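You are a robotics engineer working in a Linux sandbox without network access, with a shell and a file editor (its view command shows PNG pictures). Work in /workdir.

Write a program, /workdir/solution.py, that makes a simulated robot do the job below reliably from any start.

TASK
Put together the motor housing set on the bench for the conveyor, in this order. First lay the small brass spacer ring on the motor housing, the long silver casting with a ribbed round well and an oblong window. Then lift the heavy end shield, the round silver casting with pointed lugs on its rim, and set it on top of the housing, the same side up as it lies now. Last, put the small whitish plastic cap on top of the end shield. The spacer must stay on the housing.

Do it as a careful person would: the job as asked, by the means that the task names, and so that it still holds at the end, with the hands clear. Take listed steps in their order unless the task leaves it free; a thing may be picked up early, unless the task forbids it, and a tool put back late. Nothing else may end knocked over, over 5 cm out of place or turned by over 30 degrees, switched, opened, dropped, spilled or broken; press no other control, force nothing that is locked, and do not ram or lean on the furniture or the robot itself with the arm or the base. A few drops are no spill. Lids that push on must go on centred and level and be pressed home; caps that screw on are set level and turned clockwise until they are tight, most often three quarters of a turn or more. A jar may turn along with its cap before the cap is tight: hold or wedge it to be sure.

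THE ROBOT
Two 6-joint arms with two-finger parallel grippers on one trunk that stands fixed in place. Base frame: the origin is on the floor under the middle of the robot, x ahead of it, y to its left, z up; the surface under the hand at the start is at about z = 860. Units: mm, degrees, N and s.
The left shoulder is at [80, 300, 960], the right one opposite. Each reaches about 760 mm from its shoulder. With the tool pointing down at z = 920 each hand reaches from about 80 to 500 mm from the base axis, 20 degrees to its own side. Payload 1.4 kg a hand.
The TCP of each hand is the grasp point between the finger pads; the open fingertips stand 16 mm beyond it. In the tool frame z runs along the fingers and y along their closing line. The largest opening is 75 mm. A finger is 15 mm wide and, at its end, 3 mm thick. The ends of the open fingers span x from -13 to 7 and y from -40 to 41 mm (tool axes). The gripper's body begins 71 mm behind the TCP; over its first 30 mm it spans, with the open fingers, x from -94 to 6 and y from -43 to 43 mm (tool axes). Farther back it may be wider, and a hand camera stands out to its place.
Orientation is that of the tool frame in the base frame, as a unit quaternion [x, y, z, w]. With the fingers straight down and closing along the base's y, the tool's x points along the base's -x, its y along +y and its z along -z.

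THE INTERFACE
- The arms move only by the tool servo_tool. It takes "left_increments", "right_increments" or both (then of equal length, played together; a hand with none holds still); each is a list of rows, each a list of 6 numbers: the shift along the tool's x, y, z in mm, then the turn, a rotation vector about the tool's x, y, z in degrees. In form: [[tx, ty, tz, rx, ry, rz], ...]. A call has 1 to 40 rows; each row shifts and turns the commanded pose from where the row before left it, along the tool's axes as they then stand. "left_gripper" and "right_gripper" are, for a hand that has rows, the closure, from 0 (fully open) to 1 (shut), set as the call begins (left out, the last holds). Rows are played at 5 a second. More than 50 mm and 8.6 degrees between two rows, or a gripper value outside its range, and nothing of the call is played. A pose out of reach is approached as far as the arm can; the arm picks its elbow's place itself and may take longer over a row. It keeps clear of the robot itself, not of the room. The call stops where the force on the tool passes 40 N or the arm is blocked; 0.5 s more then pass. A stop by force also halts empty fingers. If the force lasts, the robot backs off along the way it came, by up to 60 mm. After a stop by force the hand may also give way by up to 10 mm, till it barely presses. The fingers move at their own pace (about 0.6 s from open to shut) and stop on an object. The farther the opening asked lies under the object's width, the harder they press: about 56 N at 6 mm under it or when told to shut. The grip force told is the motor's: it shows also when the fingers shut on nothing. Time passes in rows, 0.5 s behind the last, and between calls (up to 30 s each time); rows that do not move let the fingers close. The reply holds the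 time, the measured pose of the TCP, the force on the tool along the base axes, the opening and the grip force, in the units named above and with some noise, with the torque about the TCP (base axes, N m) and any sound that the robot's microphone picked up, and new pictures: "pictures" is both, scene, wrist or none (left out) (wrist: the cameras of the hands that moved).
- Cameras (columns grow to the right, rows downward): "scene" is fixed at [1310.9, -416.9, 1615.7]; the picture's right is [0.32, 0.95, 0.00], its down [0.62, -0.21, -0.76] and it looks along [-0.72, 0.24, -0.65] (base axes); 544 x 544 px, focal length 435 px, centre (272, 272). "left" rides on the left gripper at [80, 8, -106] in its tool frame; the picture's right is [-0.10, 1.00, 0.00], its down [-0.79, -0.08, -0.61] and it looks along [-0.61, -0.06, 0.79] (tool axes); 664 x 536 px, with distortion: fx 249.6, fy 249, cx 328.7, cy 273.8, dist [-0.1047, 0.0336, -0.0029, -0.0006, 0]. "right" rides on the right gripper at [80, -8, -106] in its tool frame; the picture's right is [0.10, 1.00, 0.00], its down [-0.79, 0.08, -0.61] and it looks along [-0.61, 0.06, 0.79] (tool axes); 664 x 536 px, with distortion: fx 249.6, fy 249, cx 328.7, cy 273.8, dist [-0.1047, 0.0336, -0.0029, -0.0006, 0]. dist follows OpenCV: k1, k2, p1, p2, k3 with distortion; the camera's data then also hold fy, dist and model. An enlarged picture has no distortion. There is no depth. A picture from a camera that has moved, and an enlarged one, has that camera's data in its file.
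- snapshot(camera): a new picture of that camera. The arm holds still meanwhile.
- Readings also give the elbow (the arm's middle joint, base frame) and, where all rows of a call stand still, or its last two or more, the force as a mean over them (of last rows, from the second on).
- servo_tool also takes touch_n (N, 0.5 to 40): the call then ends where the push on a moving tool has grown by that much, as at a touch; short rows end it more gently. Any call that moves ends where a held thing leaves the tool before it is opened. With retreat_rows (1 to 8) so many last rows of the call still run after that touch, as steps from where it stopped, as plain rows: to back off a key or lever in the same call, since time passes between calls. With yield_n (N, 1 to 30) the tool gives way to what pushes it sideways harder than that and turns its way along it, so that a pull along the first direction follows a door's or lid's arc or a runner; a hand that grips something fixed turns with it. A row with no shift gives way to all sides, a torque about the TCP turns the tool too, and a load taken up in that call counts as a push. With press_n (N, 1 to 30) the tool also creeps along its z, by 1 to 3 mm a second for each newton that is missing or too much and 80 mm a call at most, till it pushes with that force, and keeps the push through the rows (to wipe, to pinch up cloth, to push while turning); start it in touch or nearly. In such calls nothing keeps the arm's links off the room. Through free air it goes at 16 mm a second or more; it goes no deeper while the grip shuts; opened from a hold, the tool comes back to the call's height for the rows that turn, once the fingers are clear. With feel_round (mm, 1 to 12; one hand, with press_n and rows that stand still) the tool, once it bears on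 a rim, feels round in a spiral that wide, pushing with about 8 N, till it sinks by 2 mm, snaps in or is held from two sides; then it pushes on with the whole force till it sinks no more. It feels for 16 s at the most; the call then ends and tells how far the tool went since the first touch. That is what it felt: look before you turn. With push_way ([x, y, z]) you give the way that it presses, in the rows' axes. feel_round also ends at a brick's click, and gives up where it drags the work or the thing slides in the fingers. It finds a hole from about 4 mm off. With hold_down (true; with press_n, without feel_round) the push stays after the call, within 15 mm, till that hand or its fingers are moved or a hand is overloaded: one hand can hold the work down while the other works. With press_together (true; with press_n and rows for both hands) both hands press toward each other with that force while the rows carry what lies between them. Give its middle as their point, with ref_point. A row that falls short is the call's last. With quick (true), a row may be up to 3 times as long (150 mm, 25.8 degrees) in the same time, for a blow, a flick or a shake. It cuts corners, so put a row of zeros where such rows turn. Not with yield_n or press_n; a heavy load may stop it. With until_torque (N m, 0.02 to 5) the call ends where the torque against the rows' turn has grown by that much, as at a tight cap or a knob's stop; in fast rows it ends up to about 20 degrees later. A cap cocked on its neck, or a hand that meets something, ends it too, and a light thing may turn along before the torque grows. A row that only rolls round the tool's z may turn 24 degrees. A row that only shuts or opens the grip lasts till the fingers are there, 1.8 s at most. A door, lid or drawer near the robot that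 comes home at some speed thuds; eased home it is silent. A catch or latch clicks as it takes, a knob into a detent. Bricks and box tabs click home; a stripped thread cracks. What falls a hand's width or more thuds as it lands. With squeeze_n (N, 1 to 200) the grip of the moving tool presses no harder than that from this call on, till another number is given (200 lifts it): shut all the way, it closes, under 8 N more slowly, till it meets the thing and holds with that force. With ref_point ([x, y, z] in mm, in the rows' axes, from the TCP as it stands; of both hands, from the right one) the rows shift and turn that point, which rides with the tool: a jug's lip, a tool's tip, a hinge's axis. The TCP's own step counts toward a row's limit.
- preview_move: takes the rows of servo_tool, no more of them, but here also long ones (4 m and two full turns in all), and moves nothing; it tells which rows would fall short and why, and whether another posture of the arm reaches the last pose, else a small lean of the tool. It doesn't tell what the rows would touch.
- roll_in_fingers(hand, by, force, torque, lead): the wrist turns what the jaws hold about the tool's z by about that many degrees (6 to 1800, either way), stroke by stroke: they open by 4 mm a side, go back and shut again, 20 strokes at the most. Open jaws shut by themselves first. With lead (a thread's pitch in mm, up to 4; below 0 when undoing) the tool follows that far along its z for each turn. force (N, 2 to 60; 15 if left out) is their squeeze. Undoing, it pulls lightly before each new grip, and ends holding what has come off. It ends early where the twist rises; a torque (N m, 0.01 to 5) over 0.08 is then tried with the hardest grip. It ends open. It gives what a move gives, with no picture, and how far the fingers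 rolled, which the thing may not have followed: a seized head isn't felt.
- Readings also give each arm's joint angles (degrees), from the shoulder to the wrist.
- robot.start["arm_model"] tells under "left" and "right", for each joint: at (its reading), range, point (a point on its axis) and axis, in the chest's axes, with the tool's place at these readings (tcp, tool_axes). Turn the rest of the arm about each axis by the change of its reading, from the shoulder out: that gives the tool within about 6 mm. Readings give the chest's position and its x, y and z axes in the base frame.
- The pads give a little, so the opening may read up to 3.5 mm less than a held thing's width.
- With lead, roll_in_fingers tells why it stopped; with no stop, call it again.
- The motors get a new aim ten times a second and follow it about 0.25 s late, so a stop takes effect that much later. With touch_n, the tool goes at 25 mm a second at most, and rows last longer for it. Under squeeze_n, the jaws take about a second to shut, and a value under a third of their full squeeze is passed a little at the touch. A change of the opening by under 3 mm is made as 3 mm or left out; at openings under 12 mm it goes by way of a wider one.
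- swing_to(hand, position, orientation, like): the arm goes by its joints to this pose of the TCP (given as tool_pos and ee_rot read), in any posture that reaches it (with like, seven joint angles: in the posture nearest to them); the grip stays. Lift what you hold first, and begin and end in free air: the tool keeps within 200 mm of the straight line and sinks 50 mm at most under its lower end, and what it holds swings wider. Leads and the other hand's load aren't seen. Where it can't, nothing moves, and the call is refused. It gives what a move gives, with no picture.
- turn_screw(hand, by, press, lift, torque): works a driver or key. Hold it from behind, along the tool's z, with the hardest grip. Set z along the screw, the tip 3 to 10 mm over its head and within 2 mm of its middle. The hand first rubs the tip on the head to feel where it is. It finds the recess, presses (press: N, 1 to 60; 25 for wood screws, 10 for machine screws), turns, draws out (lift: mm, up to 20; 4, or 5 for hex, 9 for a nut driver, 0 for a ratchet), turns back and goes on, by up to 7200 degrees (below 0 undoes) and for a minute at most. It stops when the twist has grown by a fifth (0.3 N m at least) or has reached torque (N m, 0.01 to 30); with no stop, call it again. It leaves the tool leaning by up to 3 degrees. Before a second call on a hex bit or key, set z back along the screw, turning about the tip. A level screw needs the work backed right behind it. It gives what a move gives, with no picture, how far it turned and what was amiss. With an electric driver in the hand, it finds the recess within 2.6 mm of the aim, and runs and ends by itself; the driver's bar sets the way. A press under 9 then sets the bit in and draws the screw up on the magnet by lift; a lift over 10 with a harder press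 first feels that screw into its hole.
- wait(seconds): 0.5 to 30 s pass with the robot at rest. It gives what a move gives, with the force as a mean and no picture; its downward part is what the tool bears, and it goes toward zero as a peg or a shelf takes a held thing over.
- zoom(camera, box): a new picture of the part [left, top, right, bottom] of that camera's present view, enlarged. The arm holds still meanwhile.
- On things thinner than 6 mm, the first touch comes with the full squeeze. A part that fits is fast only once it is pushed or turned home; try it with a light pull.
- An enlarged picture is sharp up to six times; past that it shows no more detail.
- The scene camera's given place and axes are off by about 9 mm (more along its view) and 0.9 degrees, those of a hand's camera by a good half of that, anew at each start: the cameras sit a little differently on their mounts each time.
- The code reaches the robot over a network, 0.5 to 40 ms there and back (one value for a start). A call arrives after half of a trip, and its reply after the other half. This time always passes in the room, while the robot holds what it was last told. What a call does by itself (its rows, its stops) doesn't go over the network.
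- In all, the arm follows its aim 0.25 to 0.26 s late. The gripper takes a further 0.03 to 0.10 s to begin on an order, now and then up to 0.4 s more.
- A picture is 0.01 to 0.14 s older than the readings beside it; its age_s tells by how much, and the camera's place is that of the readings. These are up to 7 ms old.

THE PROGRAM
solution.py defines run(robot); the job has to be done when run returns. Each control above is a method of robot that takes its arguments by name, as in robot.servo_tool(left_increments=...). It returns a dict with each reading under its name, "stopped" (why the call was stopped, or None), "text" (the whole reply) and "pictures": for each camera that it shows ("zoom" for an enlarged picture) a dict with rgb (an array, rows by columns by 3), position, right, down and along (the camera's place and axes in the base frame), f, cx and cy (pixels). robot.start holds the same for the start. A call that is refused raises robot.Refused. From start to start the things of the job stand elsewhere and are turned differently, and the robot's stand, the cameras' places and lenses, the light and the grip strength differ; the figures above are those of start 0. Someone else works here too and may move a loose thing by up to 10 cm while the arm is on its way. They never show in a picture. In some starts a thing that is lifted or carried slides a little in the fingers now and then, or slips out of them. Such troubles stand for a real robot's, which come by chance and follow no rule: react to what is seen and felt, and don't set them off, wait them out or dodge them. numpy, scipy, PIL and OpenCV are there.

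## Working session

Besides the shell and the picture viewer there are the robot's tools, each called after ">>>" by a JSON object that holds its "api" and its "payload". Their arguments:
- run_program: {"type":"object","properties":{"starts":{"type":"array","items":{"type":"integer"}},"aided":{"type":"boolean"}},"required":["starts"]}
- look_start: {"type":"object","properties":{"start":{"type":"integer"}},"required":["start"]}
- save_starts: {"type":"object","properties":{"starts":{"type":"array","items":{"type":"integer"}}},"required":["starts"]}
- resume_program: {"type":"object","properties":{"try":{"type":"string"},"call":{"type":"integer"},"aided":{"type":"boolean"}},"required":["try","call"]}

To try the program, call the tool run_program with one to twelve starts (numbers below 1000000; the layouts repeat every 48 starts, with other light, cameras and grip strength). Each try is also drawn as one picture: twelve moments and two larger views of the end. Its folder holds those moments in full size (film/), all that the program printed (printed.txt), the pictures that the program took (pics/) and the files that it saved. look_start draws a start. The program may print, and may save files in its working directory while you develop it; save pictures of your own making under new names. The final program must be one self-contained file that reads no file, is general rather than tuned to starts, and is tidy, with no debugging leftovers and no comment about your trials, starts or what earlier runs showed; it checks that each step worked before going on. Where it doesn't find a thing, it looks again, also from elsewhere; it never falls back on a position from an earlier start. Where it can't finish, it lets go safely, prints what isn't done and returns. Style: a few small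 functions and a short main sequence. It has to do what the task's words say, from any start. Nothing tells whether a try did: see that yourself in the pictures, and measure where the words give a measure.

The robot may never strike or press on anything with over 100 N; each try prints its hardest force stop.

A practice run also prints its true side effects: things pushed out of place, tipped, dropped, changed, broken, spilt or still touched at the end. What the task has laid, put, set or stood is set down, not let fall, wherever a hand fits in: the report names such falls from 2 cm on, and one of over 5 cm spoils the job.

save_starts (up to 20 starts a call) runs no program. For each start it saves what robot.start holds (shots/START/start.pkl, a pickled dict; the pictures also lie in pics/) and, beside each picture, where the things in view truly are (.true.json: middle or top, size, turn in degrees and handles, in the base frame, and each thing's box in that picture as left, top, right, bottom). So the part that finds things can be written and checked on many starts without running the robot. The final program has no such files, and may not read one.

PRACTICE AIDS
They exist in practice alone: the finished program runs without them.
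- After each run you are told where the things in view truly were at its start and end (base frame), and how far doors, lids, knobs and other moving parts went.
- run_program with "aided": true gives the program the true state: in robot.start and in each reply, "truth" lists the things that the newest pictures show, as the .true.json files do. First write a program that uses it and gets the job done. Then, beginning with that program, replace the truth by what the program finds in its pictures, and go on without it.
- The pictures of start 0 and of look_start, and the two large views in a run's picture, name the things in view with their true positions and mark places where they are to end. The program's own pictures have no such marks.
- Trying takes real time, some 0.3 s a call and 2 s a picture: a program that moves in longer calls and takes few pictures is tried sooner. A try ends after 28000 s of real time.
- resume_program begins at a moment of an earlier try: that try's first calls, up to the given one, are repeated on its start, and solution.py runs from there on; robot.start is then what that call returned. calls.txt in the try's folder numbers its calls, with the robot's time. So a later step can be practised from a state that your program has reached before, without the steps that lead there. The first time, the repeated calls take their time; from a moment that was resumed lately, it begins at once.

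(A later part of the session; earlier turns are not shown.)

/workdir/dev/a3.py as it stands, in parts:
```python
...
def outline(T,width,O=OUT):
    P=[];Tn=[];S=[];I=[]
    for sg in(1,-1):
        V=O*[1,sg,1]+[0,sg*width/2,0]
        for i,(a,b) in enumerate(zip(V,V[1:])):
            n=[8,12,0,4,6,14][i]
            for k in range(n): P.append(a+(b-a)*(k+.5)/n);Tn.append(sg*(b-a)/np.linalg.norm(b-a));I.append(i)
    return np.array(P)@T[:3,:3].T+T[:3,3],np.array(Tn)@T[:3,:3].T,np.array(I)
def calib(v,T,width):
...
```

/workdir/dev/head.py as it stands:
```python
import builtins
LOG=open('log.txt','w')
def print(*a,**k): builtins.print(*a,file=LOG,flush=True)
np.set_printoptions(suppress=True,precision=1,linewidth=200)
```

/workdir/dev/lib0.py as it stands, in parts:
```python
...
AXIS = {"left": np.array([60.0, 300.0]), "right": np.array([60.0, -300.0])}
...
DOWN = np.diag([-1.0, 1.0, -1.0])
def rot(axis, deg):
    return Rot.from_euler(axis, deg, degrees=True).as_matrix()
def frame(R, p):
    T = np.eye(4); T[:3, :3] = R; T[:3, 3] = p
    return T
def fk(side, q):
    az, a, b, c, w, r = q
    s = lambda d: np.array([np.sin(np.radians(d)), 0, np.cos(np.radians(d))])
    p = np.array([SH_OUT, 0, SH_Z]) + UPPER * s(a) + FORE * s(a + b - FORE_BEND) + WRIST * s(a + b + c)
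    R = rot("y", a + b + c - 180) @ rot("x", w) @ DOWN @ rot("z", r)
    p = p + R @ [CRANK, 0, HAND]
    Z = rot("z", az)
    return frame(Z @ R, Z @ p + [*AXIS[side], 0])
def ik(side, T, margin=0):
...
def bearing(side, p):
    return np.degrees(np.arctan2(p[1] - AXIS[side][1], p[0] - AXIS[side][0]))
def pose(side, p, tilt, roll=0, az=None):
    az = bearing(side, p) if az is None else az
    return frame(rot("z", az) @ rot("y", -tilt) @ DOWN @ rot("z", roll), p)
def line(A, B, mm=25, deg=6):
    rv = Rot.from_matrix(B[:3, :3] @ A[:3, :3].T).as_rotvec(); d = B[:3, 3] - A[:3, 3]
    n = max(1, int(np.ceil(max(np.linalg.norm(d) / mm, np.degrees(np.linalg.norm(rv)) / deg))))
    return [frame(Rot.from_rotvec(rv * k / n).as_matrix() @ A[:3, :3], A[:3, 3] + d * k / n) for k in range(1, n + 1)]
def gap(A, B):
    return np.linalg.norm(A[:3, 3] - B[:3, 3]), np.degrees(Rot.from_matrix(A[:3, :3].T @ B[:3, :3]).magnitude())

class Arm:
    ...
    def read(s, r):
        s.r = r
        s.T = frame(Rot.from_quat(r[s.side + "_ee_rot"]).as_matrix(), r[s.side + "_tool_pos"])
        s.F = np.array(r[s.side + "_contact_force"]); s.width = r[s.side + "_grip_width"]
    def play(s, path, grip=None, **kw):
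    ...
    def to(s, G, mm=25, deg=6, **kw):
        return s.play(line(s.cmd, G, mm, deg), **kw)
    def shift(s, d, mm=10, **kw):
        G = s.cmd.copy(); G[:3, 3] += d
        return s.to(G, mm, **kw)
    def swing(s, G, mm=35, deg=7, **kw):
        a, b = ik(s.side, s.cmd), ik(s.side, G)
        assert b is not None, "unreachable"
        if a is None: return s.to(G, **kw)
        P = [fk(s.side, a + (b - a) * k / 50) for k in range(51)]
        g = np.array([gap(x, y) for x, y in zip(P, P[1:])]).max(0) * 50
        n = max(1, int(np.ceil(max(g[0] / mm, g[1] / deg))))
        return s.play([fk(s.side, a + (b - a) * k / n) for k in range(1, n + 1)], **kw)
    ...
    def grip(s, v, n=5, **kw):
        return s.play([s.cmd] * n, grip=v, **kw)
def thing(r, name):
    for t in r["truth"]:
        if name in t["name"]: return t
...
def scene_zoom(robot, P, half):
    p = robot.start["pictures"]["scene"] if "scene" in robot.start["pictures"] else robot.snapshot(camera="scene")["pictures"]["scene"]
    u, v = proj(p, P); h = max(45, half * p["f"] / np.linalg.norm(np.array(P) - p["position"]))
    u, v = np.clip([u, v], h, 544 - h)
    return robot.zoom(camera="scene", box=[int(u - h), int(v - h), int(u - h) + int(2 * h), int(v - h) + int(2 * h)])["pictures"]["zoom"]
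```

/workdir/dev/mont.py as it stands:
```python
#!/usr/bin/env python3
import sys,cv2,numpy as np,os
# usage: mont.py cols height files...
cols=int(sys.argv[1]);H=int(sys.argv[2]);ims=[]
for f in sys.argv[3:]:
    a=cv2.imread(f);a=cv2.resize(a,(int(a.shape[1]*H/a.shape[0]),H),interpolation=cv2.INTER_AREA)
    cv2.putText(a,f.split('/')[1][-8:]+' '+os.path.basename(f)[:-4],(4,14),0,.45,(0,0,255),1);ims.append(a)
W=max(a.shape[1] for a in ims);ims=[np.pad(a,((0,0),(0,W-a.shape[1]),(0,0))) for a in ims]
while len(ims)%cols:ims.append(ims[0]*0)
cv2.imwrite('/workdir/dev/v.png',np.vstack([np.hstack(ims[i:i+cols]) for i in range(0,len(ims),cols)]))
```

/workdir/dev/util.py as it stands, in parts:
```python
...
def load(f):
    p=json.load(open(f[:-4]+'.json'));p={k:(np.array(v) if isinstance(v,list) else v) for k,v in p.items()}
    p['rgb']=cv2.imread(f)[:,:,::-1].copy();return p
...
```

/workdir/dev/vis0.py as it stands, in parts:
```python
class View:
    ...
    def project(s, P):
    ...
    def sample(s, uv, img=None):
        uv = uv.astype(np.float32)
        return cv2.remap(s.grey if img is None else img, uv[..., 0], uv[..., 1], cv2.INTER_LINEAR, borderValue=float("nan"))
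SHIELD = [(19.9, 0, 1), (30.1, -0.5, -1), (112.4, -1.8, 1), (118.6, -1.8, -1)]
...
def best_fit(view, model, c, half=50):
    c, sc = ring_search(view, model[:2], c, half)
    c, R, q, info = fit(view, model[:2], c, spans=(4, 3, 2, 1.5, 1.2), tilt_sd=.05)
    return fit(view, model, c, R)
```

```bash
cd /workdir; cat > dev/a4.py <<'E'
__name__='x'
exec(open('dev/a3.py').read())
from scipy.optimize import least_squares
obs=[]
for side in('left','right'):
    for s in range(48):
        d=pickle.load(open(f'shots/{s}/start.pkl','rb'));v=View(d['pictures'][side])
        R=Rot.from_quat(d[side+'_ee_rot']).as_matrix()
        T=frame(R,v.o-R@([79.9,7.9,-106.1] if side=='left' else [78.9,-8.3,-106.3]))
        c,sc,e,I,uv=calib(v,T,75)
        if sc<.55: continue
        P,Tn,I=outline(T,75);P=P+R@c;uv=v.project(P);t=v.project(P+Tn*.1)-uv;n=np.stack([-t[:,1],t[:,0]],1);n/=np.linalg.norm(n,axis=1,keepdims=True)
        obs.append((v,T,c,uv+n*e[:,None]*v.f[0]/140))
print(len(obs))
def mk(x): return np.array([(7,x[0],-40),(7,x[1],-13),(7,x[2],15),(7,x[2]-.8,x[7]),(7,x[3],x[7]),(x[4],0,16),(x[5],0,-4),(x[6],0,-24.)])
def res1(o,O,c):
    v,T,_,uv=o;r=[]
    for h,sg in enumerate((1,-1)):
        V=v.project((O*[1,sg,1]+[0,sg*37.5,0]+c)@T[:3,:3].T+T[:3,3]);q=uv.reshape(2,-1,2)[h]
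        a,b=V[:-1],V[1:];d=b-a;u=np.clip(((q[:,None]-a)*d).sum(2)/(d*d).sum(1),0,1)
        e=q[:,None]-a-u[...,None]*d;k=np.linalg.norm(e,axis=2).argmin(1);i=np.arange(len(q))
        r.append(np.linalg.norm(e[i,k],axis=1)*np.sign(e[i,k][:,0]*d[k,1]-e[i,k][:,1]*d[k,0]))
    return np.concatenate(r)
from scipy.sparse import lil_matrix
N=len(obs);m=88
def res(x): 
    C=x[8:].reshape(-1,3);return np.concatenate([res1(o,mk(x),c) for o,c in zip(obs,C)]+[C.ravel()*.0001])
Sp=lil_matrix((N*m+3*N,8+3*N));Sp[:N*m,:8]=1
for i in range(N):Sp[i*m:(i+1)*m,8+3*i:11+3*i]=1
for i in range(3*N):Sp[N*m+i,8+i]=1
x0=np.r_[18.4,7.5,3,.3,-7,-19,-39,16,np.concatenate([o[2] for o in obs])]
r=least_squares(res,x0,jac_sparsity=Sp,loss='soft_l1',f_scale=.3,max_nfev=40,x_scale='jac')
print(mk(r.x),r.x[8:].reshape(-1,3).mean(0),r.x[8:].reshape(-1,3).std(0),np.median(abs(r.fun[:N*m])));print(np.median(r.fun[:N*m].reshape(N,m),0).reshape(2,-1))
E
python3 dev/a4.py
```

```text
72
[[  7.    17.92 -40.  ]
 [  7.     6.41 -13.  ]
 [  7.     1.1   15.  ]
 [  7.     0.3   13.85]
 [  7.    -1.89  13.85]
 [ -9.46   0.    16.  ]
 [-24.33   0.    -4.  ]
 [-37.6    0.   -24.  ]] [ 1.27 -0.7  -3.98] [4.25 2.97 4.96] 0.28168372577029965
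[[ 0.07  0.01 -0.06 -0.16 -0.14 -0.15 -0.16 -0.19 -0.17  0.07  0.26  0.14  0.1   0.1  -0.03 -0.01  0.01 -0.09 -0.13 -0.2   0.06  0.3  -0.35 -0.34  0.42  0.42  0.05 -0.29 -0.5  -0.3   0.14 -0.05
  -0.2  -0.3  -0.31 -0.34 -0.04  0.01  0.03  0.15  0.09  0.17  0.11  0.23]
 [-0.28 -0.16 -0.06  0.01  0.05  0.11  0.08  0.11  0.19 -0.19 -0.28 -0.11 -0.19 -0.18 -0.06  0.02  0.11  0.1   0.1   0.1  -0.13 -0.24  0.32  0.39 -0.48 -0.36 -0.12  0.26  0.48  0.3  -0.37 -0.14
  -0.06 -0.03  0.17  0.16  0.02  0.05  0.02 -0.09 -0.04 -0.2  -0.24 -0.33]]
```

```bash
cd /workdir; cat > dev/e4.py <<'E'
def run(robot):
    out=[]
    for side in ('left','right'):
        A=Arm(robot,side)
        A.shift([0,0,1010-A.cmd[2,3]],30)
        A.swing(pose(side,[480,330 if side=='left' else -620,1030],20))
        for g in (0,.4,.8):
            A.grip(g,6);A.read(robot.wait(seconds=.5))
            out.append((side,A.T,A.width,robot.zoom(camera=side,box=[210,170,450,364])['pictures']['zoom']))
    pickle.dump(out,open('data.pkl','wb'))
E
cat dev/lib0.py dev/vis0.py dev/head.py dev/e4.py > solution.py
```

```text
(no output)
```

>>> {"api": "run_program", "payload": {"starts": [9,15], "aided": true}}

```text
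start 9: the program crashed; ended at 13 s after 12 calls; force stops 0; side effects: none; picture: runs/011_start9/film.png
truly, at the start (base frame, mm): twelve millimetre brass spacer middle [371.0, 45.0, 866.0], turned 142.0 degrees; motor housing middle [576.0, -171.0, 899.0], turned -178.0 degrees; end shield middle [517.0, -513.0, 884.0], turned -95.0 degrees; blanking cap middle [609.0, 49.0, 870.0], turned 61.0 degrees; kitchen scale tare button middle [604.0, 495.0, 879.0], slid to -0.0 (shut 0.0, open 2.0); kitchen scale middle [690.0, 550.0, 869.0], turned -90.0 degrees; ball bearing middle [778.0, 153.0, 872.0], turned -90.0 degrees; ball bearing middle [778.0, 58.0, 872.0], turned -70.0 degrees
truly, at the end (base frame, mm): twelve millimetre brass spacer middle [371.0, 45.0, 866.0], turned 142.0 degrees; motor housing middle [576.0, -171.0, 899.0], turned -178.0 degrees; end shield middle [517.0, -513.0, 884.0], turned -95.0 degrees; blanking cap middle [609.0, 49.0, 870.0], turned 61.0 degrees; kitchen scale tare button middle [604.0, 495.0, 879.0], slid to -0.0 (shut 0.0, open 2.0); kitchen scale middle [690.0, 550.0, 869.0], turned -90.0 degrees; ball bearing middle [778.0, 153.0, 872.0], turned -90.0 degrees; ball bearing middle [778.0, 58.0, 872.0], turned -70.0 degrees; heater start button middle [880.0, 460.0, 926.0], slid to -0.0 (shut 0.0, open 4.0); bearing tray middle [820.0, 105.0, 877.0], turned -90.0 degrees
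truly, parts that move: kitchen scale tare button slides from 0 (shut) to 2 (open) mm: -0 at the start, -0 to -0 on the way, -0 at the end; heater start button slides from 0 (shut) to 4 (open) mm: -0 at the start, -0 to -0 on the way, -0 at the end
Traceback (most recent call last):
  File "solution.py", line 186, in run
    A.swing(pose(side,[480,330 if side=='left' else -620,1030],20))
    ~~~~~~~^^^^^^^^^^^^^^^^^^^^^^^^^^^^^^^^^^^^^^^^^^^^^^^^^^^^^^^^
  File "solution.py", line 80, in swing
    assert b is not None, "unreachable"
           ^^^^^^^^^^^^^
AssertionError: unreachable

start 15: the program crashed; ended at 13 s after 12 calls; force stops 0; side effects: none; picture: runs/011_start15/film.png
truly, at the start (base frame, mm): twelve millimetre brass spacer middle [448.0, 127.0, 866.0], turned 148.0 degrees; motor housing middle [610.0, -153.0, 899.0], turned -176.0 degrees; end shield middle [428.0, -519.0, 884.0], turned 176.0 degrees; blanking cap middle [586.0, 174.0, 870.0], turned -65.0 degrees; kitchen scale middle [690.0, 500.0, 869.0], turned -90.0 degrees; ball bearing middle [778.0, 212.0, 872.0], turned -90.0 degrees; ball bearing middle [778.0, 117.0, 872.0], turned -70.0 degrees; bearing tray middle [820.0, 164.0, 877.0], turned -90.0 degrees
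truly, at the end (base frame, mm): twelve millimetre brass spacer middle [448.0, 127.0, 866.0], turned 148.0 degrees; motor housing middle [610.0, -153.0, 899.0], turned -176.0 degrees; end shield middle [428.0, -519.0, 884.0], turned 176.0 degrees; blanking cap middle [586.0, 174.0, 870.0], turned -65.0 degrees; kitchen scale tare button middle [604.0, 445.0, 879.0], slid to -0.0 (shut 0.0, open 2.0); kitchen scale middle [690.0, 500.0, 869.0], turned -90.0 degrees; ball bearing middle [778.0, 212.0, 872.0], turned -90.0 degrees; ball bearing middle [778.0, 117.0, 872.0], turned -70.0 degrees; bearing tray middle [820.0, 164.0, 877.0], turned -90.0 degrees; heater start button middle [880.0, 410.0, 926.0], slid to -0.0 (shut 0.0, open 4.0); ball bearing middle [861.0, 212.0, 872.0], turned -50.0 degrees
truly, parts that move: heater start button slides from 0 (shut) to 4 (open) mm: -0 at the start, -0 to -0 on the way, -0 at the end; kitchen scale tare button slides from 0 (shut) to 2 (open) mm: -0 at the start, -0 to -0 on the way, -0 at the end
Traceback (most recent call last):
  File "solution.py", line 186, in run
    A.swing(pose(side,[480,330 if side=='left' else -620,1030],20))
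    ~~~~~~~^^^^^^^^^^^^^^^^^^^^^^^^^^^^^^^^^^^^^^^^^^^^^^^^^^^^^^^^
  File "solution.py", line 80, in swing
    assert b is not None, "unreachable"
           ^^^^^^^^^^^^^
AssertionError: unreachable
```

```bash
cd /workdir; python3 dev/mont.py 3 400 runs/011_start9/pics/*zoom.png
```

```text
(no output)
```

View /workdir/dev/v.png

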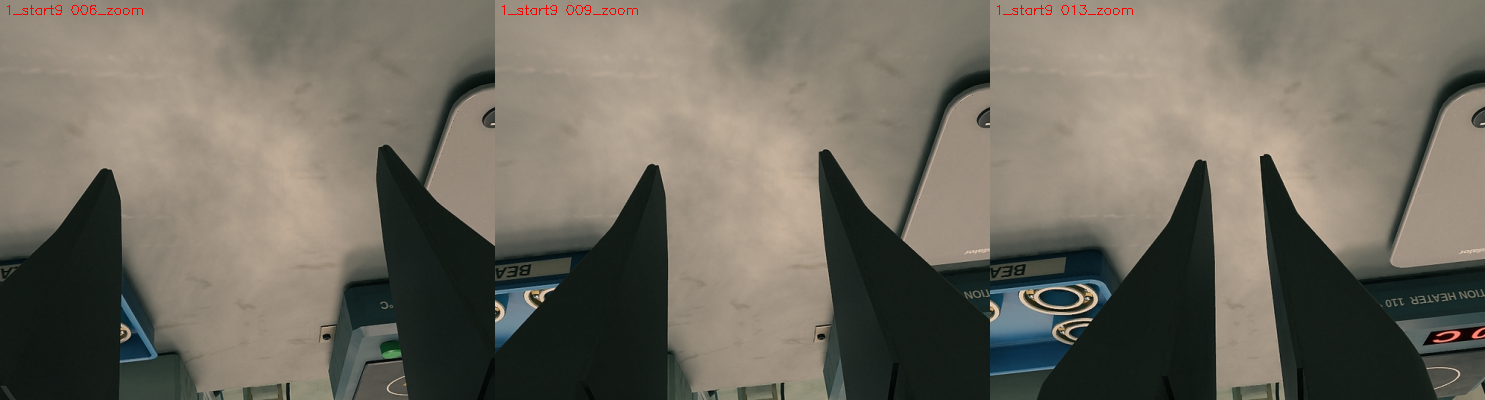

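```bash
cd /workdir; cat > dev/a5.py <<'E'
exec(open('dev/lib0.py').read());exec(open('dev/vis0.py').read())
import sys;sys.path.insert(0,'dev');from util import load;import glob,re
from scipy.optimize import least_squares
np.set_printoptions(suppress=True,precision=2,linewidth=200)
obs=[]
for si,s in enumerate((9,15)):
    L=[l for l in open(f'runs/011_start{s}/log.txt') if 'left' in l]
    W=[float(re.search(r' w ([\d.]+)',l)[1]) for l in L[-3:]];print(W)
    for f,w in zip(sorted(glob.glob(f'runs/011_start{s}/pics/*zoom.png')),W):
        p=load(f);v=View(p)
        # tool frame from the camera axes
        Ac=np.array([[-.10,1,0],[-.79,-.08,-.61],[-.61,-.06,.79]]);d=pickle.load(open('shots/0/start.pkl','rb'));q=d['pictures']['left']
        Ac=np.array([q['right'],q['down'],q['along']])@Rot.from_quat(d['left_ee_rot']).as_matrix()
        R=v.A.T@Ac;T=frame(R,v.o-R@[79.9,7.9,-106.1])
        g=v.grey;top=g[:330];th=(np.median(top[:150])+np.percentile(top,3))/2
        m=(cv2.resize(top,None,fx=4,fy=4,interpolation=cv2.INTER_CUBIC)<th*.85).astype(np.uint8)
        cs=[c[:,0]/4-.375 for c in cv2.findContours(m,cv2.RETR_EXTERNAL,cv2.CHAIN_APPROX_NONE)[0] if cv2.contourArea(c)>15000]
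        cs=[c[c[:,1]<c[:,1].min()+(85)] for c in cs if 150<c[:,1].min()<260]
        cs=sorted(cs,key=lambda c:c[:,0].mean());print(len(cs),[c[c[:,1].argmin()] for c in cs])
        if len(cs)==2: obs.append((si,v,T,w,[c[::4] for c in cs]))
def mk(x): return np.array([(7,18,-40),(7,x[0],-13),(7,x[1],15.2),(7,x[1]-.8,16),(7,x[2],16),(x[3],x[2],16),(x[4],x[5],-4),(-39,x[5],-24.)])
def res(x):
    O=mk(x);r=[]
    for si,v,T,w,cs in obs:
        c=x[6+si*4:9+si*4];Rr=Rot.from_rotvec(np.array([-.61,0,.79])*x[9+si*4]*.01).as_matrix()
        for q,sg in zip(cs,(-1,1)):
            V=v.project(((O*[1,sg,1]+[0,sg*w/2,0])@Rr.T+c)@T[:3,:3].T+T[:3,3])
            a,b=V[:-1],V[1:];d=b-a;u=np.clip(((q[:,None]-a)*d).sum(2)/(d*d).sum(1),0,1)
            e=q[:,None]-a-u[...,None]*d;k=np.linalg.norm(e,axis=2).argmin(1);i=np.arange(len(q))
            r.append(np.linalg.norm(e[i,k],axis=1)*np.sign(e[i,k][:,0]*d[k,1]-e[i,k][:,1]*d[k,0]))
    return np.concatenate(r)
r=least_squares(res,np.r_[7.5,3,0,-7,-19,0,np.zeros(8)],loss='soft_l1',f_scale=.5)
print(mk(r.x),r.x[6:],np.median(abs(r.fun)))
E
python3 dev/a5.py
```

```text
[75.0, 45.0, 15.0]
1 [array([138.88, 225.62])]
1 [array([210.38, 219.62])]
2 [array([279.62, 213.88]), array([369.12, 206.38])]
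[75.0, 44.9, 14.9]
2 [array([149.38, 207.88]), array([508.12, 178.12])]
1 [array([216.12, 202.38])]
2 [array([283.88, 196.88]), array([368.38, 189.62])]
[[  7.    18.   -40.  ]
 [  7.     8.09 -13.  ]
 [  7.     2.88  15.2 ]
 [  7.     2.08  16.  ]
 [  7.     0.29  16.  ]
 [ -3.74   0.29  16.  ]
 [-26.06   0.52  -4.  ]
 [-39.     0.52 -24.  ]] [ 0.3   0.43 -1.59 -0.12  0.42  0.68  4.92  0.31] 0.18397866589658668
```

```bash
cd /workdir; python3 - <<'E'
s=open('dev/a5.py').read()
s=s.replace("g=v.grey;top=g[:330];","g=v.grey;top=g[:330].copy();ap=[[(139,225),(505,195)],[(210,219),(440,200)],[(280,213),(369,206)],[(149,208),(508,178)],[(216,202),(438,184)],[(284,197),(368,190)]][len(obs)];keep=np.zeros(top.shape,bool)\n        for a,b in ap: keep[:,max(0,a-(70 if a<330 else 30)):a+(30 if a<330 else 70)]=True\n        top[~keep]=np.median(top[:150]);")
s=s.replace("+(85)]","+(75)]").replace("cv2.contourArea(c)>15000","cv2.contourArea(c)>10000")
open('dev/a5.py','w').write(s)
E
python3 dev/a5.py
```

```text
[75.0, 45.0, 15.0]
2 [array([138.62, 225.62]), array([516.12, 193.62])]
2 [array([210.38, 219.62]), array([441.38, 200.12])]
2 [array([281.62, 213.62]), array([369.12, 206.38])]
[75.0, 44.9, 14.9]
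2 [array([149.38, 207.88]), array([508.12, 178.12])]
1 [array([216.12, 202.38])]
0 []
[[  7.    18.   -40.  ]
 [  7.     7.93 -13.  ]
 [  7.     2.83  15.2 ]
 [  7.     2.03  16.  ]
 [  7.     0.1   16.  ]
 [ -3.85   0.1   16.  ]
 [-25.96   0.54  -4.  ]
 [-39.     0.54 -24.  ]] [ 1.43  0.55 -3.61 -0.16  0.65  0.73  4.32  0.41] 0.15166126403850183
```

```bash
cd /workdir; sed -i 's/^OUT=.*/OUT=np.array([(7,7.95,-13),(7,2.85,15.2),(7,2.05,16),(7,0.15,16),(-3.8,0.15,16),(-26,0.5,-4.)])/; s/n=\[8,12,0,4,6,14\]\[i\]/n=[16,1,5,5,14][i]/' dev/a3.py; python3 dev/a3.py
```

```text
left mean [-1.06 -0.16 -1.3 ] sd [4.48 2.9  5.12] max [ 9.31  5.37 12.59] score [0.53 0.54 0.54 0.85]
[[ 0.5   0.2   0.    0.    0.    0.    0.    0.    0.    0.    0.1   0.1   0.    0.    0.    0.1   0.2   0.3   0.3   0.3   0.3   0.1   0.3   0.4   0.4   0.35  0.3   0.2   0.3   0.3   0.2   0.2
   0.2   0.2   0.2   0.1   0.   -0.1  -0.2  -0.3  -0.4 ]
 [ 0.4   0.15  0.1   0.    0.    0.    0.1   0.    0.    0.1   0.1   0.1   0.1   0.    0.1   0.    0.2   0.4   0.4   0.4   0.4   0.3   0.4   0.5   0.5   0.5   0.4   0.4   0.3   0.3   0.2   0.2
   0.1   0.1   0.05  0.   -0.2  -0.3  -0.5  -0.5  -0.6 ]]
right mean [-1.11 -1.13 -3.35] sd [4.77 3.3  5.22] max [10.45  8.61 12.5 ] score [0.54 0.54 0.55 0.78]
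[[ 0.45  0.2   0.1   0.05  0.    0.1   0.    0.05  0.    0.1   0.05  0.1   0.    0.1   0.1   0.05  0.2   0.4   0.5   0.4   0.4   0.3   0.4   0.5   0.45  0.5   0.4   0.3   0.3   0.3   0.2   0.2
   0.1   0.1   0.   -0.1  -0.1  -0.3  -0.5  -0.6  -0.65]
 [ 0.35  0.1   0.   -0.1   0.    0.    0.    0.    0.    0.    0.    0.    0.1   0.1   0.1   0.    0.2   0.3   0.2   0.3   0.15  0.    0.35  0.3   0.35  0.3   0.3   0.2   0.2   0.2   0.2   0.1
   0.2   0.2   0.1   0.1  -0.1  -0.1  -0.3  -0.3  -0.5 ]]
```

```bash
cd /workdir; cat > dev/e5.py <<'E'
def run(robot):
    rng=np.random.default_rng(0)
    for side in ('left','right'):
        A=Arm(robot,side);A.verbose=False
        A.shift([0,0,1010-A.cmd[2,3]],30)
        G=pose(side,[560,AXIS[side][1]*.7,1070],45)
        A.swing(G)
        r=robot.swing_to(hand=side,position=G[:3,3].tolist(),orientation=Rot.from_matrix(G[:3,:3]).as_quat().tolist());A.read(r);A.cmd=G
        q0=ik(side,G);print(side,'sync',r['time'],(ik(side,A.T)-q0).round(2).tolist())
        for d in (3,3,-3,-3,-3,-3,3,3,-.25,-.25,-.25,-.25,-.25,-.25,.25,.25,.25,.25,.25,.25):
            m=ik(side,A.T);q0=q0+d*np.array([1,-1,1,1,1,1]);A.to(fk(side,q0),15,4)
            n=ik(side,A.T);s=np.array([1,-1,1,1,1,1])
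            print('%5.2f'%d,'lag',' '.join('%5.2f'%x for x in (n-q0)*s),' moved',' '.join('%5.2f'%x for x in (n-m)*s),A.F)
        A.read(robot.wait(seconds=3));print('wait',((ik(side,A.T)-q0)*s).round(2).tolist())
        A.swing(pose(side,[300,AXIS[side][1],1220],45))
E
cat dev/lib0.py dev/vis0.py dev/head.py dev/e5.py > solution.py
```

```text
(no output)
```

>>> {"api": "run_program", "payload": {"starts": [13,7], "aided": true}}

```text
start 13: the program ran to its end; ended at 58 s after 50 calls; force stops 0; side effects: none; picture: runs/012_start13/film.png
truly, at the start (base frame, mm): twelve millimetre brass spacer middle [538.0, 296.0, 866.0], turned 79.0 degrees; motor housing middle [519.0, 80.0, 899.0], turned 0.0 degrees; end shield middle [513.0, -350.0, 884.0], turned -144.0 degrees; blanking cap middle [616.0, 294.0, 870.0], turned -120.0 degrees; kitchen scale middle [740.0, 650.0, 869.0], turned -90.0 degrees
truly, at the end (base frame, mm): twelve millimetre brass spacer middle [538.0, 296.0, 866.0], turned 79.0 degrees; motor housing middle [519.0, 80.0, 899.0], turned 0.0 degrees; end shield middle [513.0, -350.0, 884.0], turned -144.0 degrees; blanking cap middle [616.0, 294.0, 870.0], turned -120.0 degrees
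truly, parts that move: gauge plunger slides from 0 (shut) to 35 (open) mm: -0 at the start, -0 to -0 on the way, -0 at the end

start 7: the program ran to its end; ended at 58 s after 50 calls; force stops 0; side effects: none; picture: runs/012_start7/film.png
truly, at the start (base frame, mm): twelve millimetre brass spacer middle [462.0, 86.0, 866.0], turned -89.0 degrees; motor housing middle [608.0, -149.0, 899.0], turned 5.0 degrees; end shield middle [574.0, -488.0, 884.0], turned -90.0 degrees; blanking cap middle [611.0, 190.0, 870.0], turned -105.0 degrees; kitchen scale tare button middle [654.0, 545.0, 879.0], slid to -0.0 (shut 0.0, open 2.0); ball bearing middle [828.0, 190.0, 872.0], turned -90.0 degrees
truly, at the end (base frame, mm): twelve millimetre brass spacer middle [462.0, 86.0, 866.0], turned -89.0 degrees; motor housing middle [608.0, -149.0, 899.0], turned 5.0 degrees; end shield middle [574.0, -488.0, 884.0], turned -90.0 degrees; blanking cap middle [611.0, 190.0, 870.0], turned -105.0 degrees
truly, parts that move: kitchen scale tare button slides from 0 (shut) to 2 (open) mm: -0 at the start, -0 to -0 on the way, -0 at the end; gauge plunger slides from 0 (shut) to 35 (open) mm: -0 at the start, -0 to -0 on the way, -0 at the end
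```

```bash
cd /workdir; head -22 runs/012_start13/log.txt; tail -22 runs/012_start7/log.txt
```

```text
left sync 6.1 [0.04, -0.52, 0.23, 0.81, -0.14, 0.19]
 3.00 lag -0.02 -0.75 -0.20 -0.59 -0.67 -0.23  moved  2.94  1.73  2.56  1.60  2.47  2.58 [ 7.6 -1.   4.5]
 3.00 lag -0.26 -0.52  0.06 -0.71 -0.21 -0.36  moved  2.76  3.23  3.26  2.88  3.46  2.87 [ 7.4 -0.7  3.6]
-3.00 lag  0.11  0.69  0.93 -0.12  0.39  0.05  moved -2.63 -1.79 -2.12 -2.41 -2.40 -2.59 [-11.1   0.8  -6.9]
-3.00 lag  0.15  0.43  0.18  0.29  0.41  0.05  moved -2.97 -3.25 -3.76 -2.59 -2.97 -3.00 [ 6.  -1.5  3.4]
-3.00 lag  0.16  0.66  0.66  0.36  0.26  0.29  moved -2.99 -2.78 -2.52 -2.94 -3.15 -2.76 [-7.7  1.5 -5.3]
-3.00 lag  0.38  0.75  0.97  0.08 -0.08  0.27  moved -2.78 -2.91 -2.69 -3.27 -3.34 -3.02 [-6.8  2.2 -2.4]
 3.00 lag -0.11 -0.66 -0.04 -0.32 -0.53  0.06  moved  2.52  1.59  1.99  2.60  2.54  2.79 [ 3.4 -0.1  1.5]
 3.00 lag -0.05 -0.35  0.43 -0.80 -0.47 -0.01  moved  3.06  3.31  3.48  2.52  3.06  2.93 [ 8.7 -2.6  4.2]
-0.25 lag  0.17 -0.26  0.20  0.02 -0.21  0.20  moved -0.03 -0.17 -0.48  0.57  0.01 -0.04 [ 3.  -1.8  0.8]
-0.25 lag  0.12  0.08  0.40  0.00  0.12  0.33  moved -0.30  0.09 -0.05 -0.26  0.08 -0.12 [ 5.3 -1.   3. ]
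-0.25 lag  0.24  0.36  0.61  0.16  0.10  0.21  moved -0.14  0.03 -0.03 -0.09 -0.27 -0.37 [-4.6  1.4 -3.3]
-0.25 lag  0.31  0.50  0.73  0.03  0.09  0.17  moved -0.18 -0.11 -0.13 -0.38 -0.26 -0.28 [-4.4  1.5 -1.7]
-0.25 lag  0.11  0.71  0.77  0.28  0.26  0.20  moved -0.44 -0.04 -0.21 -0.01 -0.08 -0.22 [-4.9  0.7 -3.3]
-0.25 lag  0.19  0.43  0.19  0.38  0.20  0.29  moved -0.17 -0.53 -0.83 -0.15 -0.31 -0.16 [-0.4  1.  -0.2]
 0.25 lag  0.07  0.06 -0.33  0.28 -0.15  0.13  moved  0.13 -0.12 -0.27  0.15 -0.10  0.09 [ 1.2 -0.9  2.1]
 0.25 lag -0.07 -0.08 -0.18  0.03 -0.09 -0.14  moved  0.10  0.12  0.40 -0.00  0.31 -0.02 [ 3.1 -0.3  2.3]
 0.25 lag -0.28 -0.40 -0.54  0.01  0.24 -0.36  moved  0.04 -0.07 -0.11  0.24  0.58  0.03 [ 2.5 -0.5  2.4]
 0.25 lag -0.32 -0.50 -0.03 -0.46 -0.08 -0.18  moved  0.22  0.15  0.76 -0.22 -0.06  0.43 [ 5.4 -0.9  2.2]
 0.25 lag -0.22 -0.79 -0.34  0.12 -0.12 -0.27  moved  0.35 -0.03 -0.06  0.83  0.21  0.16 [ 4.1 -2.4  2.7]
 0.25 lag -0.21 -0.79 -0.24 -0.04  0.06 -0.35  moved  0.26  0.25  0.35  0.09  0.43  0.17 [ 2.3 -1.4  0.5]
wait [-0.2, -0.77, -0.27, 0.0, 0.05, -0.34]
right sync 33.2 [-0.22, -0.58, 0.45, 0.38, 0.23, 0.02]
 3.00 lag -0.20 -0.98 -0.69 -0.19 -0.27 -0.26  moved  3.02  1.44  1.86  2.43  2.51  2.72 [9.2 1.9 5.1]
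 3.00 lag -0.15 -0.61 -0.36 -0.30 -0.28 -0.36  moved  3.05  3.38  3.33  2.90  2.98  2.91 [8.1 1.  6.2]
-3.00 lag  0.13  0.52  0.34  0.51  0.30  0.29  moved -2.72 -1.88 -2.31 -2.19 -2.42 -2.36 [4.5 1.  3.4]
-3.00 lag  0.15  0.50  0.43  0.39  0.53  0.14  moved -2.98 -3.02 -2.90 -3.12 -2.77 -3.14 [-2.7 -0.5 -1.9]
-3.00 lag  0.40  0.59  0.27  0.57  0.10  0.53  moved -2.75 -2.90 -3.16 -2.82 -3.43 -2.61 [-3.7 -0.5  0. ]
-3.00 lag  0.19  0.44  0.30  0.96  0.15  0.31  moved -3.21 -3.15 -2.97 -2.61 -2.95 -3.23 [-11.3  -1.7  -7.1]
 3.00 lag -0.24 -0.87 -0.69 -0.04 -0.36 -0.07  moved  2.57  1.69  2.01  2.00  2.49  2.63 [10.7  0.7  4.5]
 3.00 lag -0.10 -0.97 -0.64 -0.49 -0.57 -0.07  moved  3.14  2.90  3.05  2.55  2.79  2.99 [7.5 0.7 3.9]
-0.25 lag -0.01 -0.74 -0.32  0.02 -0.03  0.02  moved -0.16 -0.02  0.07  0.26  0.29 -0.15 [7.4 1.1 2.9]
-0.25 lag  0.12 -0.57 -0.21  0.44  0.21  0.15  moved -0.12 -0.09 -0.14  0.17 -0.01 -0.12 [1.3 0.2 0.6]
-0.25 lag  0.14 -0.24  0.21  0.15  0.14  0.40  moved -0.23  0.09  0.17 -0.54 -0.32 -0.00 [6.4 1.8 3.7]
-0.25 lag  0.24 -0.08  0.34  0.35  0.11  0.26  moved -0.15 -0.10 -0.12 -0.05 -0.28 -0.39 [-2.8  0.2 -1.1]
-0.25 lag  0.23  0.19  0.59 -0.08  0.10  0.36  moved -0.26  0.02  0.00 -0.68 -0.26 -0.15 [1.3 0.6 0.6]
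-0.25 lag  0.12  0.40  0.79  0.19  0.46  0.42  moved -0.36 -0.04 -0.06  0.02  0.11 -0.19 [-3.4 -0.3 -1.9]
 0.25 lag  0.01  0.20  0.64 -0.15  0.20  0.04  moved  0.14  0.05  0.10 -0.08 -0.01 -0.12 [-0.3 -0.2 -0.7]
 0.25 lag -0.14  0.00  0.33 -0.14 -0.01 -0.08  moved  0.11  0.05 -0.06  0.25  0.03  0.13 [ 0.5 -0.7 -0.3]
 0.25 lag -0.26 -0.38 -0.19  0.09  0.12 -0.40  moved  0.12 -0.14 -0.27  0.48  0.38 -0.08 [-0.6 -0.1 -0.8]
 0.25 lag  0.02 -0.56 -0.22 -0.12 -0.14 -0.24  moved  0.53  0.07  0.22  0.04 -0.00  0.41 [-2.3 -1.4 -1.8]
 0.25 lag -0.04 -0.67 -0.27 -0.17 -0.45 -0.19  moved  0.19  0.15  0.19  0.20 -0.06  0.30 [ 2.  -0.4  0.2]
 0.25 lag -0.19 -0.64  0.10 -0.44 -0.18 -0.23  moved  0.10  0.28  0.62 -0.02  0.52  0.20 [-0.9 -0.7 -1.8]
wait [-0.16, -0.63, 0.05, -0.4, -0.2, -0.21]
```

```bash
cd /workdir; cat > dev/lib1.py <<'E'
FRICTION = np.array([0.2, 0.62, 0.4, 0.35, 0.3, 0.25])
FINGER = np.array([(6, 7.95, -15), (6, 2.85, 13.2), (6, 2.05, 14), (6, 0.15, 14), (-4.8, 0.15, 14), (-27, 0.5, -6)])
def ikq(side, T):
    q = ik(side, T, -15)
    assert q is not None, "unreachable"
    return q
def finger_shift(v, T, width):
    P, Tn = [], []
    for sg in (1, -1):
        V = FINGER * [1, sg, 1] + [0, sg * width / 2, 0]
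        for a, b, n in zip(V, V[1:], (16, 1, 5, 5, 14)):
            P += [a + (b - a) * (k + .5) / n for k in range(n)]; Tn += [sg * (b - a) / np.linalg.norm(b - a)] * n
    P, Tn = np.array(P) @ T[:3, :3].T + T[:3, 3], np.array(Tn) @ T[:3, :3].T
    uv = v.project(P); t = v.project(P + Tn * .1) - uv; n = np.stack([-t[:, 1], t[:, 0]], 1); n /= np.linalg.norm(n, axis=1, keepdims=True)
    g = np.log(v.grey + 10); c = np.zeros(3); px = v.f[0] / 140
    for step, k in ((1.5, 10), (.5, 4), (.15, 4)):
        D = c + step * (np.indices([2 * k + 1] * 3).reshape(3, -1).T - k); w = max(1, step * px * .8)
        uv = v.project(P[None] + D[:, None]); s = np.nan_to_num(np.tanh((v.sample(uv + n * w, g) - v.sample(uv - n * w, g)) * 2)).mean(1)
        c = D[s.argmax()]
    return T[:3, :3].T @ c, s.max()
class Hand(Arm):
    def __init__(s, robot, side):
        super().__init__(robot, side); s.way = np.zeros(6); s.sag = np.zeros(6); s.mount = np.zeros(3); s.verbose = False
    def follow(s, path, learn=1.0, **kw):
        q = ikq(s.side, s.T); out = []; q0 = q
        for T in path:
            n = ikq(s.side, T); s.way = np.clip(s.way + (n - q) / 0.15, -1, 1); q = n
            out.append(fk(s.side, q + s.way * FRICTION + s.sag))
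        P = []; a = s.cmd
        for T in out: P += line(a, T, 48, 8.4); a = T
        ok = s.play(P, **kw)
        if ok: s.sag += learn * (q - ikq(s.side, s.T))
        E = path[-1]
        print(f"t={s.r['time']} {s.side} goal {E[:3,3]} err {s.T[:3,3]-E[:3,3]} rot {Rot.from_matrix(s.T[:3,:3]@E[:3,:3].T).as_rotvec(degrees=True)} sag {s.sag} F {s.F} M {s.r[s.side+'_ft_torque']} w {s.width} g {s.r[s.side+'_grip_force']}", s.r["stopped"] or "", *[k+': '+str(v) for k,v in s.r.items() if 'reach' in k or 'sound' in k or 'hear' in k])
        return ok
    def go(s, G, mm=20, deg=6, **kw):
        return s.follow(line(s.T, G, mm, deg), **kw)
    def fly(s, G, mm=35, deg=7, **kw):
        a, b = ikq(s.side, s.T), ik(s.side, G); assert b is not None, 'unreachable'
        P = [fk(s.side, a + (b - a) * k / 20) for k in range(21)]
        g = np.array([gap(x, y) for x, y in zip(P, P[1:])]).max(0) * 20
        n = max(1, int(np.ceil(max(g[0] / mm, g[1] / deg))))
        return s.follow([fk(s.side, a + (b - a) * k / n) for k in range(1, n + 1)], learn=.6, **kw)
    def settle(s, G, tol=1.5, n=3):
        for _ in range(n):
            if gap(s.T, G)[0] < tol: break
            s.go(G, 5, learn=.5)
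    def look(s, box=None):
        s.read(s.robot.wait(seconds=.5))
        v = View(s.robot.zoom(camera=s.side, box=box)["pictures"]["zoom"] if box else s.robot.snapshot(camera=s.side)["pictures"][s.side])
        v.o -= s.T[:3, :3] @ s.mount
        return v
    def calibrate(s):
        s.mount = np.zeros(3); s.mount, q = finger_shift(s.look([210, 170, 450, 364]), s.T, s.width); print('mount', s.mount, round(q, 2))
def up(T, dz, S=np.eye(4)):
    G = T.copy(); G[:3, 3] += S[:3, 2] * dz; return G
def tru(robot, *names):
    r = robot.snapshot(camera='scene')
    print('   TRUTH', [(n, t['centre'], t['yaw'], t['tilt']) for n in names for t in [thing(r, n)] if t])
E
cat > dev/e6.py <<'E'
def run(robot):
    A=Hand(robot,'right');s=robot.start
    P=np.array(thing(s,'shield')['centre'])+[0,0,24]
    A.go(up(A.T,1010-A.T[2,3]),30)
    az=bearing('right',P);u=rot('z',az)[:,0]
    for mode in ('out','wall','in'):
        A.fly(pose('right',P-u*30+[0,0,120],40),grip=0)
        if mode=='out':A.calibrate()
        c,R,q,_=best_fit(A.look(),SHIELD,P);print('shield',c,q,Rot.from_matrix(R).as_rotvec(degrees=True))
        S=frame(R@rot('z',az),c)
        t=38
        Rl=rot('y',-t)@DOWN
        low={'out':[2,0,-8],'wall':[2,25,-13],'in':[3,0,-17]}[mode]
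        G=S@frame(Rl,np.array(low)-Rl@[7,0,16])
        A.go(up(G,35),grip={'out':0,'wall':.5,'in':1}[mode]);A.settle(up(G,35))
        A.go(G,6,learn=0);A.look([170,130,490,388]);scene_zoom(robot,P,100)
        A.grip({'out':1,'wall':1,'in':0}[mode],8);print('grip',A.width,A.r['right_grip_force'],A.F)
        for k in range(4):
            A.shift([0,0,20],7);A.read(robot.wait(seconds=1));print('lift',A.T[:3,3]-G[:3,3],A.cmd[:3,3]-G[:3,3],A.F,A.r['right_ft_torque'],A.width,A.r['stopped'],ikq('right',A.cmd)-ikq('right',A.T))
        A.look([170,130,490,388]);scene_zoom(robot,P+[0,0,30],190);tru(robot,'shield')
        for k in range(4):
            A.shift([0,0,-20],7);print('lower',A.T[:3,3]-G[:3,3],A.F)
        A.grip({'out':0,'wall':.5,'in':1}[mode],6)
        A.go(up(G,60),10);tru(robot,'shield')
E
cat dev/lib0.py dev/vis0.py dev/lib1.py dev/head.py dev/e6.py > solution.py
```

```text
(no output)
```

>>> {"api": "run_program", "payload": {"starts": [13], "aided": true}}

```text
start 13: the program ran to its end; ended at 95 s after 88 calls; force stops 1, the hardest at 40 N; side effects: none; picture: runs/013_start13/film.png
truly, at the start (base frame, mm): twelve millimetre brass spacer middle [538.0, 296.0, 866.0], turned 79.0 degrees; motor housing middle [519.0, 80.0, 899.0], turned 0.0 degrees; end shield middle [513.0, -350.0, 884.0], turned -144.0 degrees; blanking cap middle [616.0, 294.0, 870.0], turned -120.0 degrees; kitchen scale middle [740.0, 650.0, 869.0], turned -90.0 degrees
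truly, at the end (base frame, mm): twelve millimetre brass spacer middle [538.0, 296.0, 866.0], turned 79.0 degrees; motor housing middle [519.0, 80.0, 899.0], turned 0.0 degrees; end shield middle [464.0, -346.0, 884.0], turned -142.0 degrees; blanking cap middle [616.0, 294.0, 870.0], turned -120.0 degrees; gauge plunger middle [850.0, -420.0, 1006.0], slid to -0.0 (shut 0.0, open 35.0); steel pinion middle [690.0, -650.0, 871.0], turned -90.0 degrees; kitchen scale middle [740.0, 650.0, 869.0], turned -90.0 degrees
truly, parts that move: gauge plunger slides from 0 (shut) to 35 (open) mm: -0 at the start, -0 to -0 on the way, -0 at the end
```

```bash
cd /workdir; d=$(ls -d runs/*start13|tail -1); cut -c1-230 $d/log.txt; python3 dev/mont.py 4 380 $(ls $d/pics/*zoom.png|tail -n +2)
```

```text
t=1.5 right goal [ 299.9 -245.2 1010. ] err [ 0.5 -0.6 -0.6] rot [ 0.   0.1 -0.1] sag [ 0.2 -0.2  0.   0.  -0.   0.1] F [-3.1 -1.8 -2.1] M [-0.01, -0.06, 0.0] w 75.1 g 0.0 
t=3.5 right goal [ 483.2 -346.7 1028. ] err [ 0.3  1.1 -1.9] rot [0.2 0.4 0. ] sag [ 0.1 -0.4  0.2 -0.1 -0.1 -0. ] F [-4.5  1.3 -2.6] M [0.04, 0.04, 0.03] w 75.1 g 0.1 
mount [ 8.9 -4.7 -3.2] 0.75
shield [ 513.9 -348.2  912.6] 0.9313725490196079 [-0.7 -1.5  0. ]
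t=7.0 right goal [ 511.4 -347.9  956.5] err [1.  0.7 1.4] rot [-0.1 -0.2 -0. ] sag [-0.  -0.4  0.4 -0.2  0.1 -0.1] F [ 2.2 -0.5  2.9] M [0.03, 0.07, 0.02] w 75.1 g 0.0 
t=7.7 right goal [ 511.4 -347.9  956.5] err [-0.1 -0.2 -0.7] rot [-0.1  0.1  0.2] sag [-0.  -0.4  0.4 -0.1  0.1 -0. ] F [0.6 0.5 1.3] M [0.01, 0.09, -0.03] w 75.1 g 0.0 
t=9.4 right goal [ 511.4 -347.9  921.5] err [-1.3 -0.1  0. ] rot [-0.  -0.2 -0.2] sag [-0.  -0.4  0.4 -0.1  0.1 -0. ] F [ 2.8 -0.9  2.6] M [0.02, 0.13, 0.04] w 75.1 g 0.0 
grip 61.6 53.6 [-0.8  0.1  3.2]
lift [-6.4  1.2  1.2] [-2.2  0.4 14.8] [-3.7 -0.5 -7.2] [0.0, -0.22, 0.01] 61.8 None [ 0.  -0.6 -1.9  1.4 -0.2  0. ]
lift [-22.5   3.6   1.8] [-2.2  0.4 34.8] [ -6.3   0.7 -10.9] [0.04, -0.26, 0.02] 61.6 None [-0.1 -1.6 -3.1 -1.4 -0.1 -0.2]
lift [-40.5   5.7   2.1] [-2.2  0.4 54.8] [ -6.8   1.8 -15.1] [0.06, -0.3, -0.04] 61.8 None [-0.1 -2.8 -4.1 -4.8 -0.2 -0.4]
lift [-44.9   6.3  11. ] [-2.2  0.4 74.8] [ -7.4   0.9 -19.5] [0.02, -0.18, -0.02] 61.8 None [-0.1 -3.4 -5.3 -5.1 -0.2 -0.3]
   TRUTH [('shield', [464.0, -344.0, 893.0], -144.0, 1)]
lower [-39.3   5.5   2.3] [ 7.1 -0.9 -6.9]
lower [-40.    5.1   1.2] [3.3 1.1 1.2]
lower [-39.9   5.3   0.2] [-2.6 -0.6  6.3]
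lower [-29.    3.8  -0.5] [-6.1  0.9 15.2]
t=32.7 right goal [ 511.4 -347.9  981.5] err [-2.4  0.1 -0.8] rot [-0.2  0.2  0. ] sag [-0.1 -0.  -0.2 -0.1  0.3  0.1] F [-6.6  0.3 -3.8] M [0.01, -0.02, 0.05] w 74.8 g 0.0 
   TRUTH [('shield', [486.0, -347.0, 884.0], -143.0, 0)]
t=33.6 right goal [ 483.2 -346.7 1028. ] err [1.6 0.1 1.5] rot [ 0.3 -0.3  0.1] sag [-0.  -0.1 -0.  -0.1  0.   0.1] F [ 2.8  1.1 -1.5] M [-0.01, -0.02, -0.02] w 74.8 g 0.1 
shield [ 487.1 -346.7  912.6] 0.8363636363636363 [-0.7 -1.5  0. ]
t=36.2 right goal [ 487.4 -321.6  951.2] err [0.6 0.3 0.2] rot [ 0.4 -0.2 -0. ] sag [ 0.1 -0.1 -0.1  0.2 -0.4 -0.1] F [ 1.5 -0.6  2.6] M [0.03, 0.05, 0.05] w 37.8 g 0.0 
t=37.9 right goal [ 487.4 -321.6  916.2] err [0.4 0.4 4. ] rot [-0.1  0.1 -0.2] sag [ 0.1 -0.1 -0.1  0.2 -0.4 -0.1] F [ 2.  -0.8  6.8] M [0.18, 0.11, 0.06] w 37.5 g 0.0 
grip 0.0 41.3 [-0.1  0.9 -0.5]
lift [ 1.3  0.8 23.7] [ 3.5  0.6 32.3] [-0.3 -0.3 -2.9] [-0.01, -0.06, -0.01] 0.0 None [-0.  -0.7 -0.7  0.4 -0.  -0. ]
lift [ 2.1  0.4 43.5] [ 3.5  0.6 52.3] [ 0.2  0.2 -2.5] [0.01, -0.08, -0.02] 0.0 None [ 0.  -0.7 -0.7  0.4 -0.  -0.1]
lift [ 3.1  0.4 63.5] [ 3.5  0.6 72.3] [ 2.6 -0.1 -1.5] [-0.03, -0.03, 0.0] 0.0 None [ 0.  -0.8 -0.7  0.6 -0.1  0. ]
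lift [ 3.4  0.4 83.3] [ 3.5  0.6 92.3] [ 0.7  0.2 -1. ] [0.01, -0.07, -0.02] 0.0 None [ 0.  -0.8 -0.6  0.5 -0.1  0. ]
   TRUTH [('shield', [488.0, -347.0, 884.0], -143.0, 0)]
lower [ 4.   0.6 70.2] [3.5 0.1 2. ]
lower [ 3.6  0.2 53.3] [-0.2  0.4  0.8]
lower [ 3.3  0.5 37. ] [0.5 0.1 2. ]
lower [ 4.2  0.2 16.6] [ 0.8 -0.7  2.8]
t=59.6 right goal [ 487.4 -321.6  976.2] err [-1.3 -0.7 -2. ] rot [-0.3  0.3  0.2] sag [ 0.1 -0.1 -0.4  0.2 -0.2  0.2] F [-3.1  0.7 -2.9] M [-0.01, -0.07, -0.07] w 38.1 g 0.0 
   TRUTH [('shield', [488.0, -347.0, 884.0], -143.0, 0)]
t=60.6 right goal [ 483.2 -346.7 1028. ] err [ 0.8 -0.6 -1.1] rot [-0.   0.2 -0.3] sag [ 0.1 -0.3 -0.3  0.2 -0.1  0.1] F [-1.5  0.9 -1.9] M [-0.01, -0.07, -0.04] w 75.1 g 0.0 
shield [ 488.7 -346.8  912.3] 0.8483290488431876 [-0.7 -1.5  0. ]
t=63.0 right goal [ 487.4 -346.6  947.2] err [0.7 0.2 0.3] rot [-0.1 -0.1  0. ] sag [ 0.1 -0.3 -0.2  0.3 -0.   0.1] F [ 0.  -0.5  1.7] M [0.04, 0.1, 0.0] w 0.0 g 38.5 
t=64.7 right goal [ 487.4 -346.6  912.2] err [0.5 0.3 0.8] rot [-0.1 -0.2  0. ] sag [ 0.1 -0.3 -0.2  0.3 -0.   0.1] F [-0.3 -0.4  3. ] M [0.02, 0.05, 0.02] w 0.0 g 38.9 
grip 20.8 0.1 [-2.5  0.2  2.2]
lift [-4.6  2.7  0.9] [-0.9  0.7 17. ] [ 3.4 -0.1 -5.5] [0.13, -0.16, -0.18] 21.1 None [ 0.1 -1.4 -1.3  1.1 -0.6 -0.9]
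lift [-17.4   3.8   2.3] [-0.9  0.7 37. ] [ -1.3   0.5 -13. ] [0.12, -0.19, -0.01] 21.3 None [ 0.2 -2.6 -2.4 -0.9 -0.7 -0.8]
lift [-35.5   4.9   3.9] [-0.9  0.7 57. ] [  1.4   0.  -14.1] [0.05, -0.01, -0.18] 21.6 None [ 0.3 -3.5 -3.7 -4.  -0.8 -0.6]
lift [-43.9   5.9  11.3] [-0.9  0.7 77. ] [  0.   -0.6 -19.1] [0.1, -0.15, 0.02] 21.9 None [ 0.1 -4.3 -4.7 -5.4 -0.6 -0.1]
   TRUTH [('shield', [444.0, -344.0, 891.0], -142.0, 1)]
lower [-40.1   4.2   4.1] [ -2.9   1.1 -12.3]
lower [-40.1   5.4   3.1] [ 3.2 -0.7 -1.9]
lower [-38.9   5.2   1.3] [-10.5   1.    3.7]
lower [-29.3   4.   -0.1] [-1.2 -0.9  3.1]
t=95.2 right goal [ 487.4 -346.6  972.2] err [-0.9  0.6  0.6] rot [0.1 0.  0.2] sag [ 0.1 -0.1 -0.3  0.2 -0.2  0.1] F [-1.   0.3 -3.9] M [-0.02, -0.08, 0.01] w 0.0 g 41.4 
   TRUTH [('shield', [464.0, -346.0, 884.0], -142.0, 0)]
```

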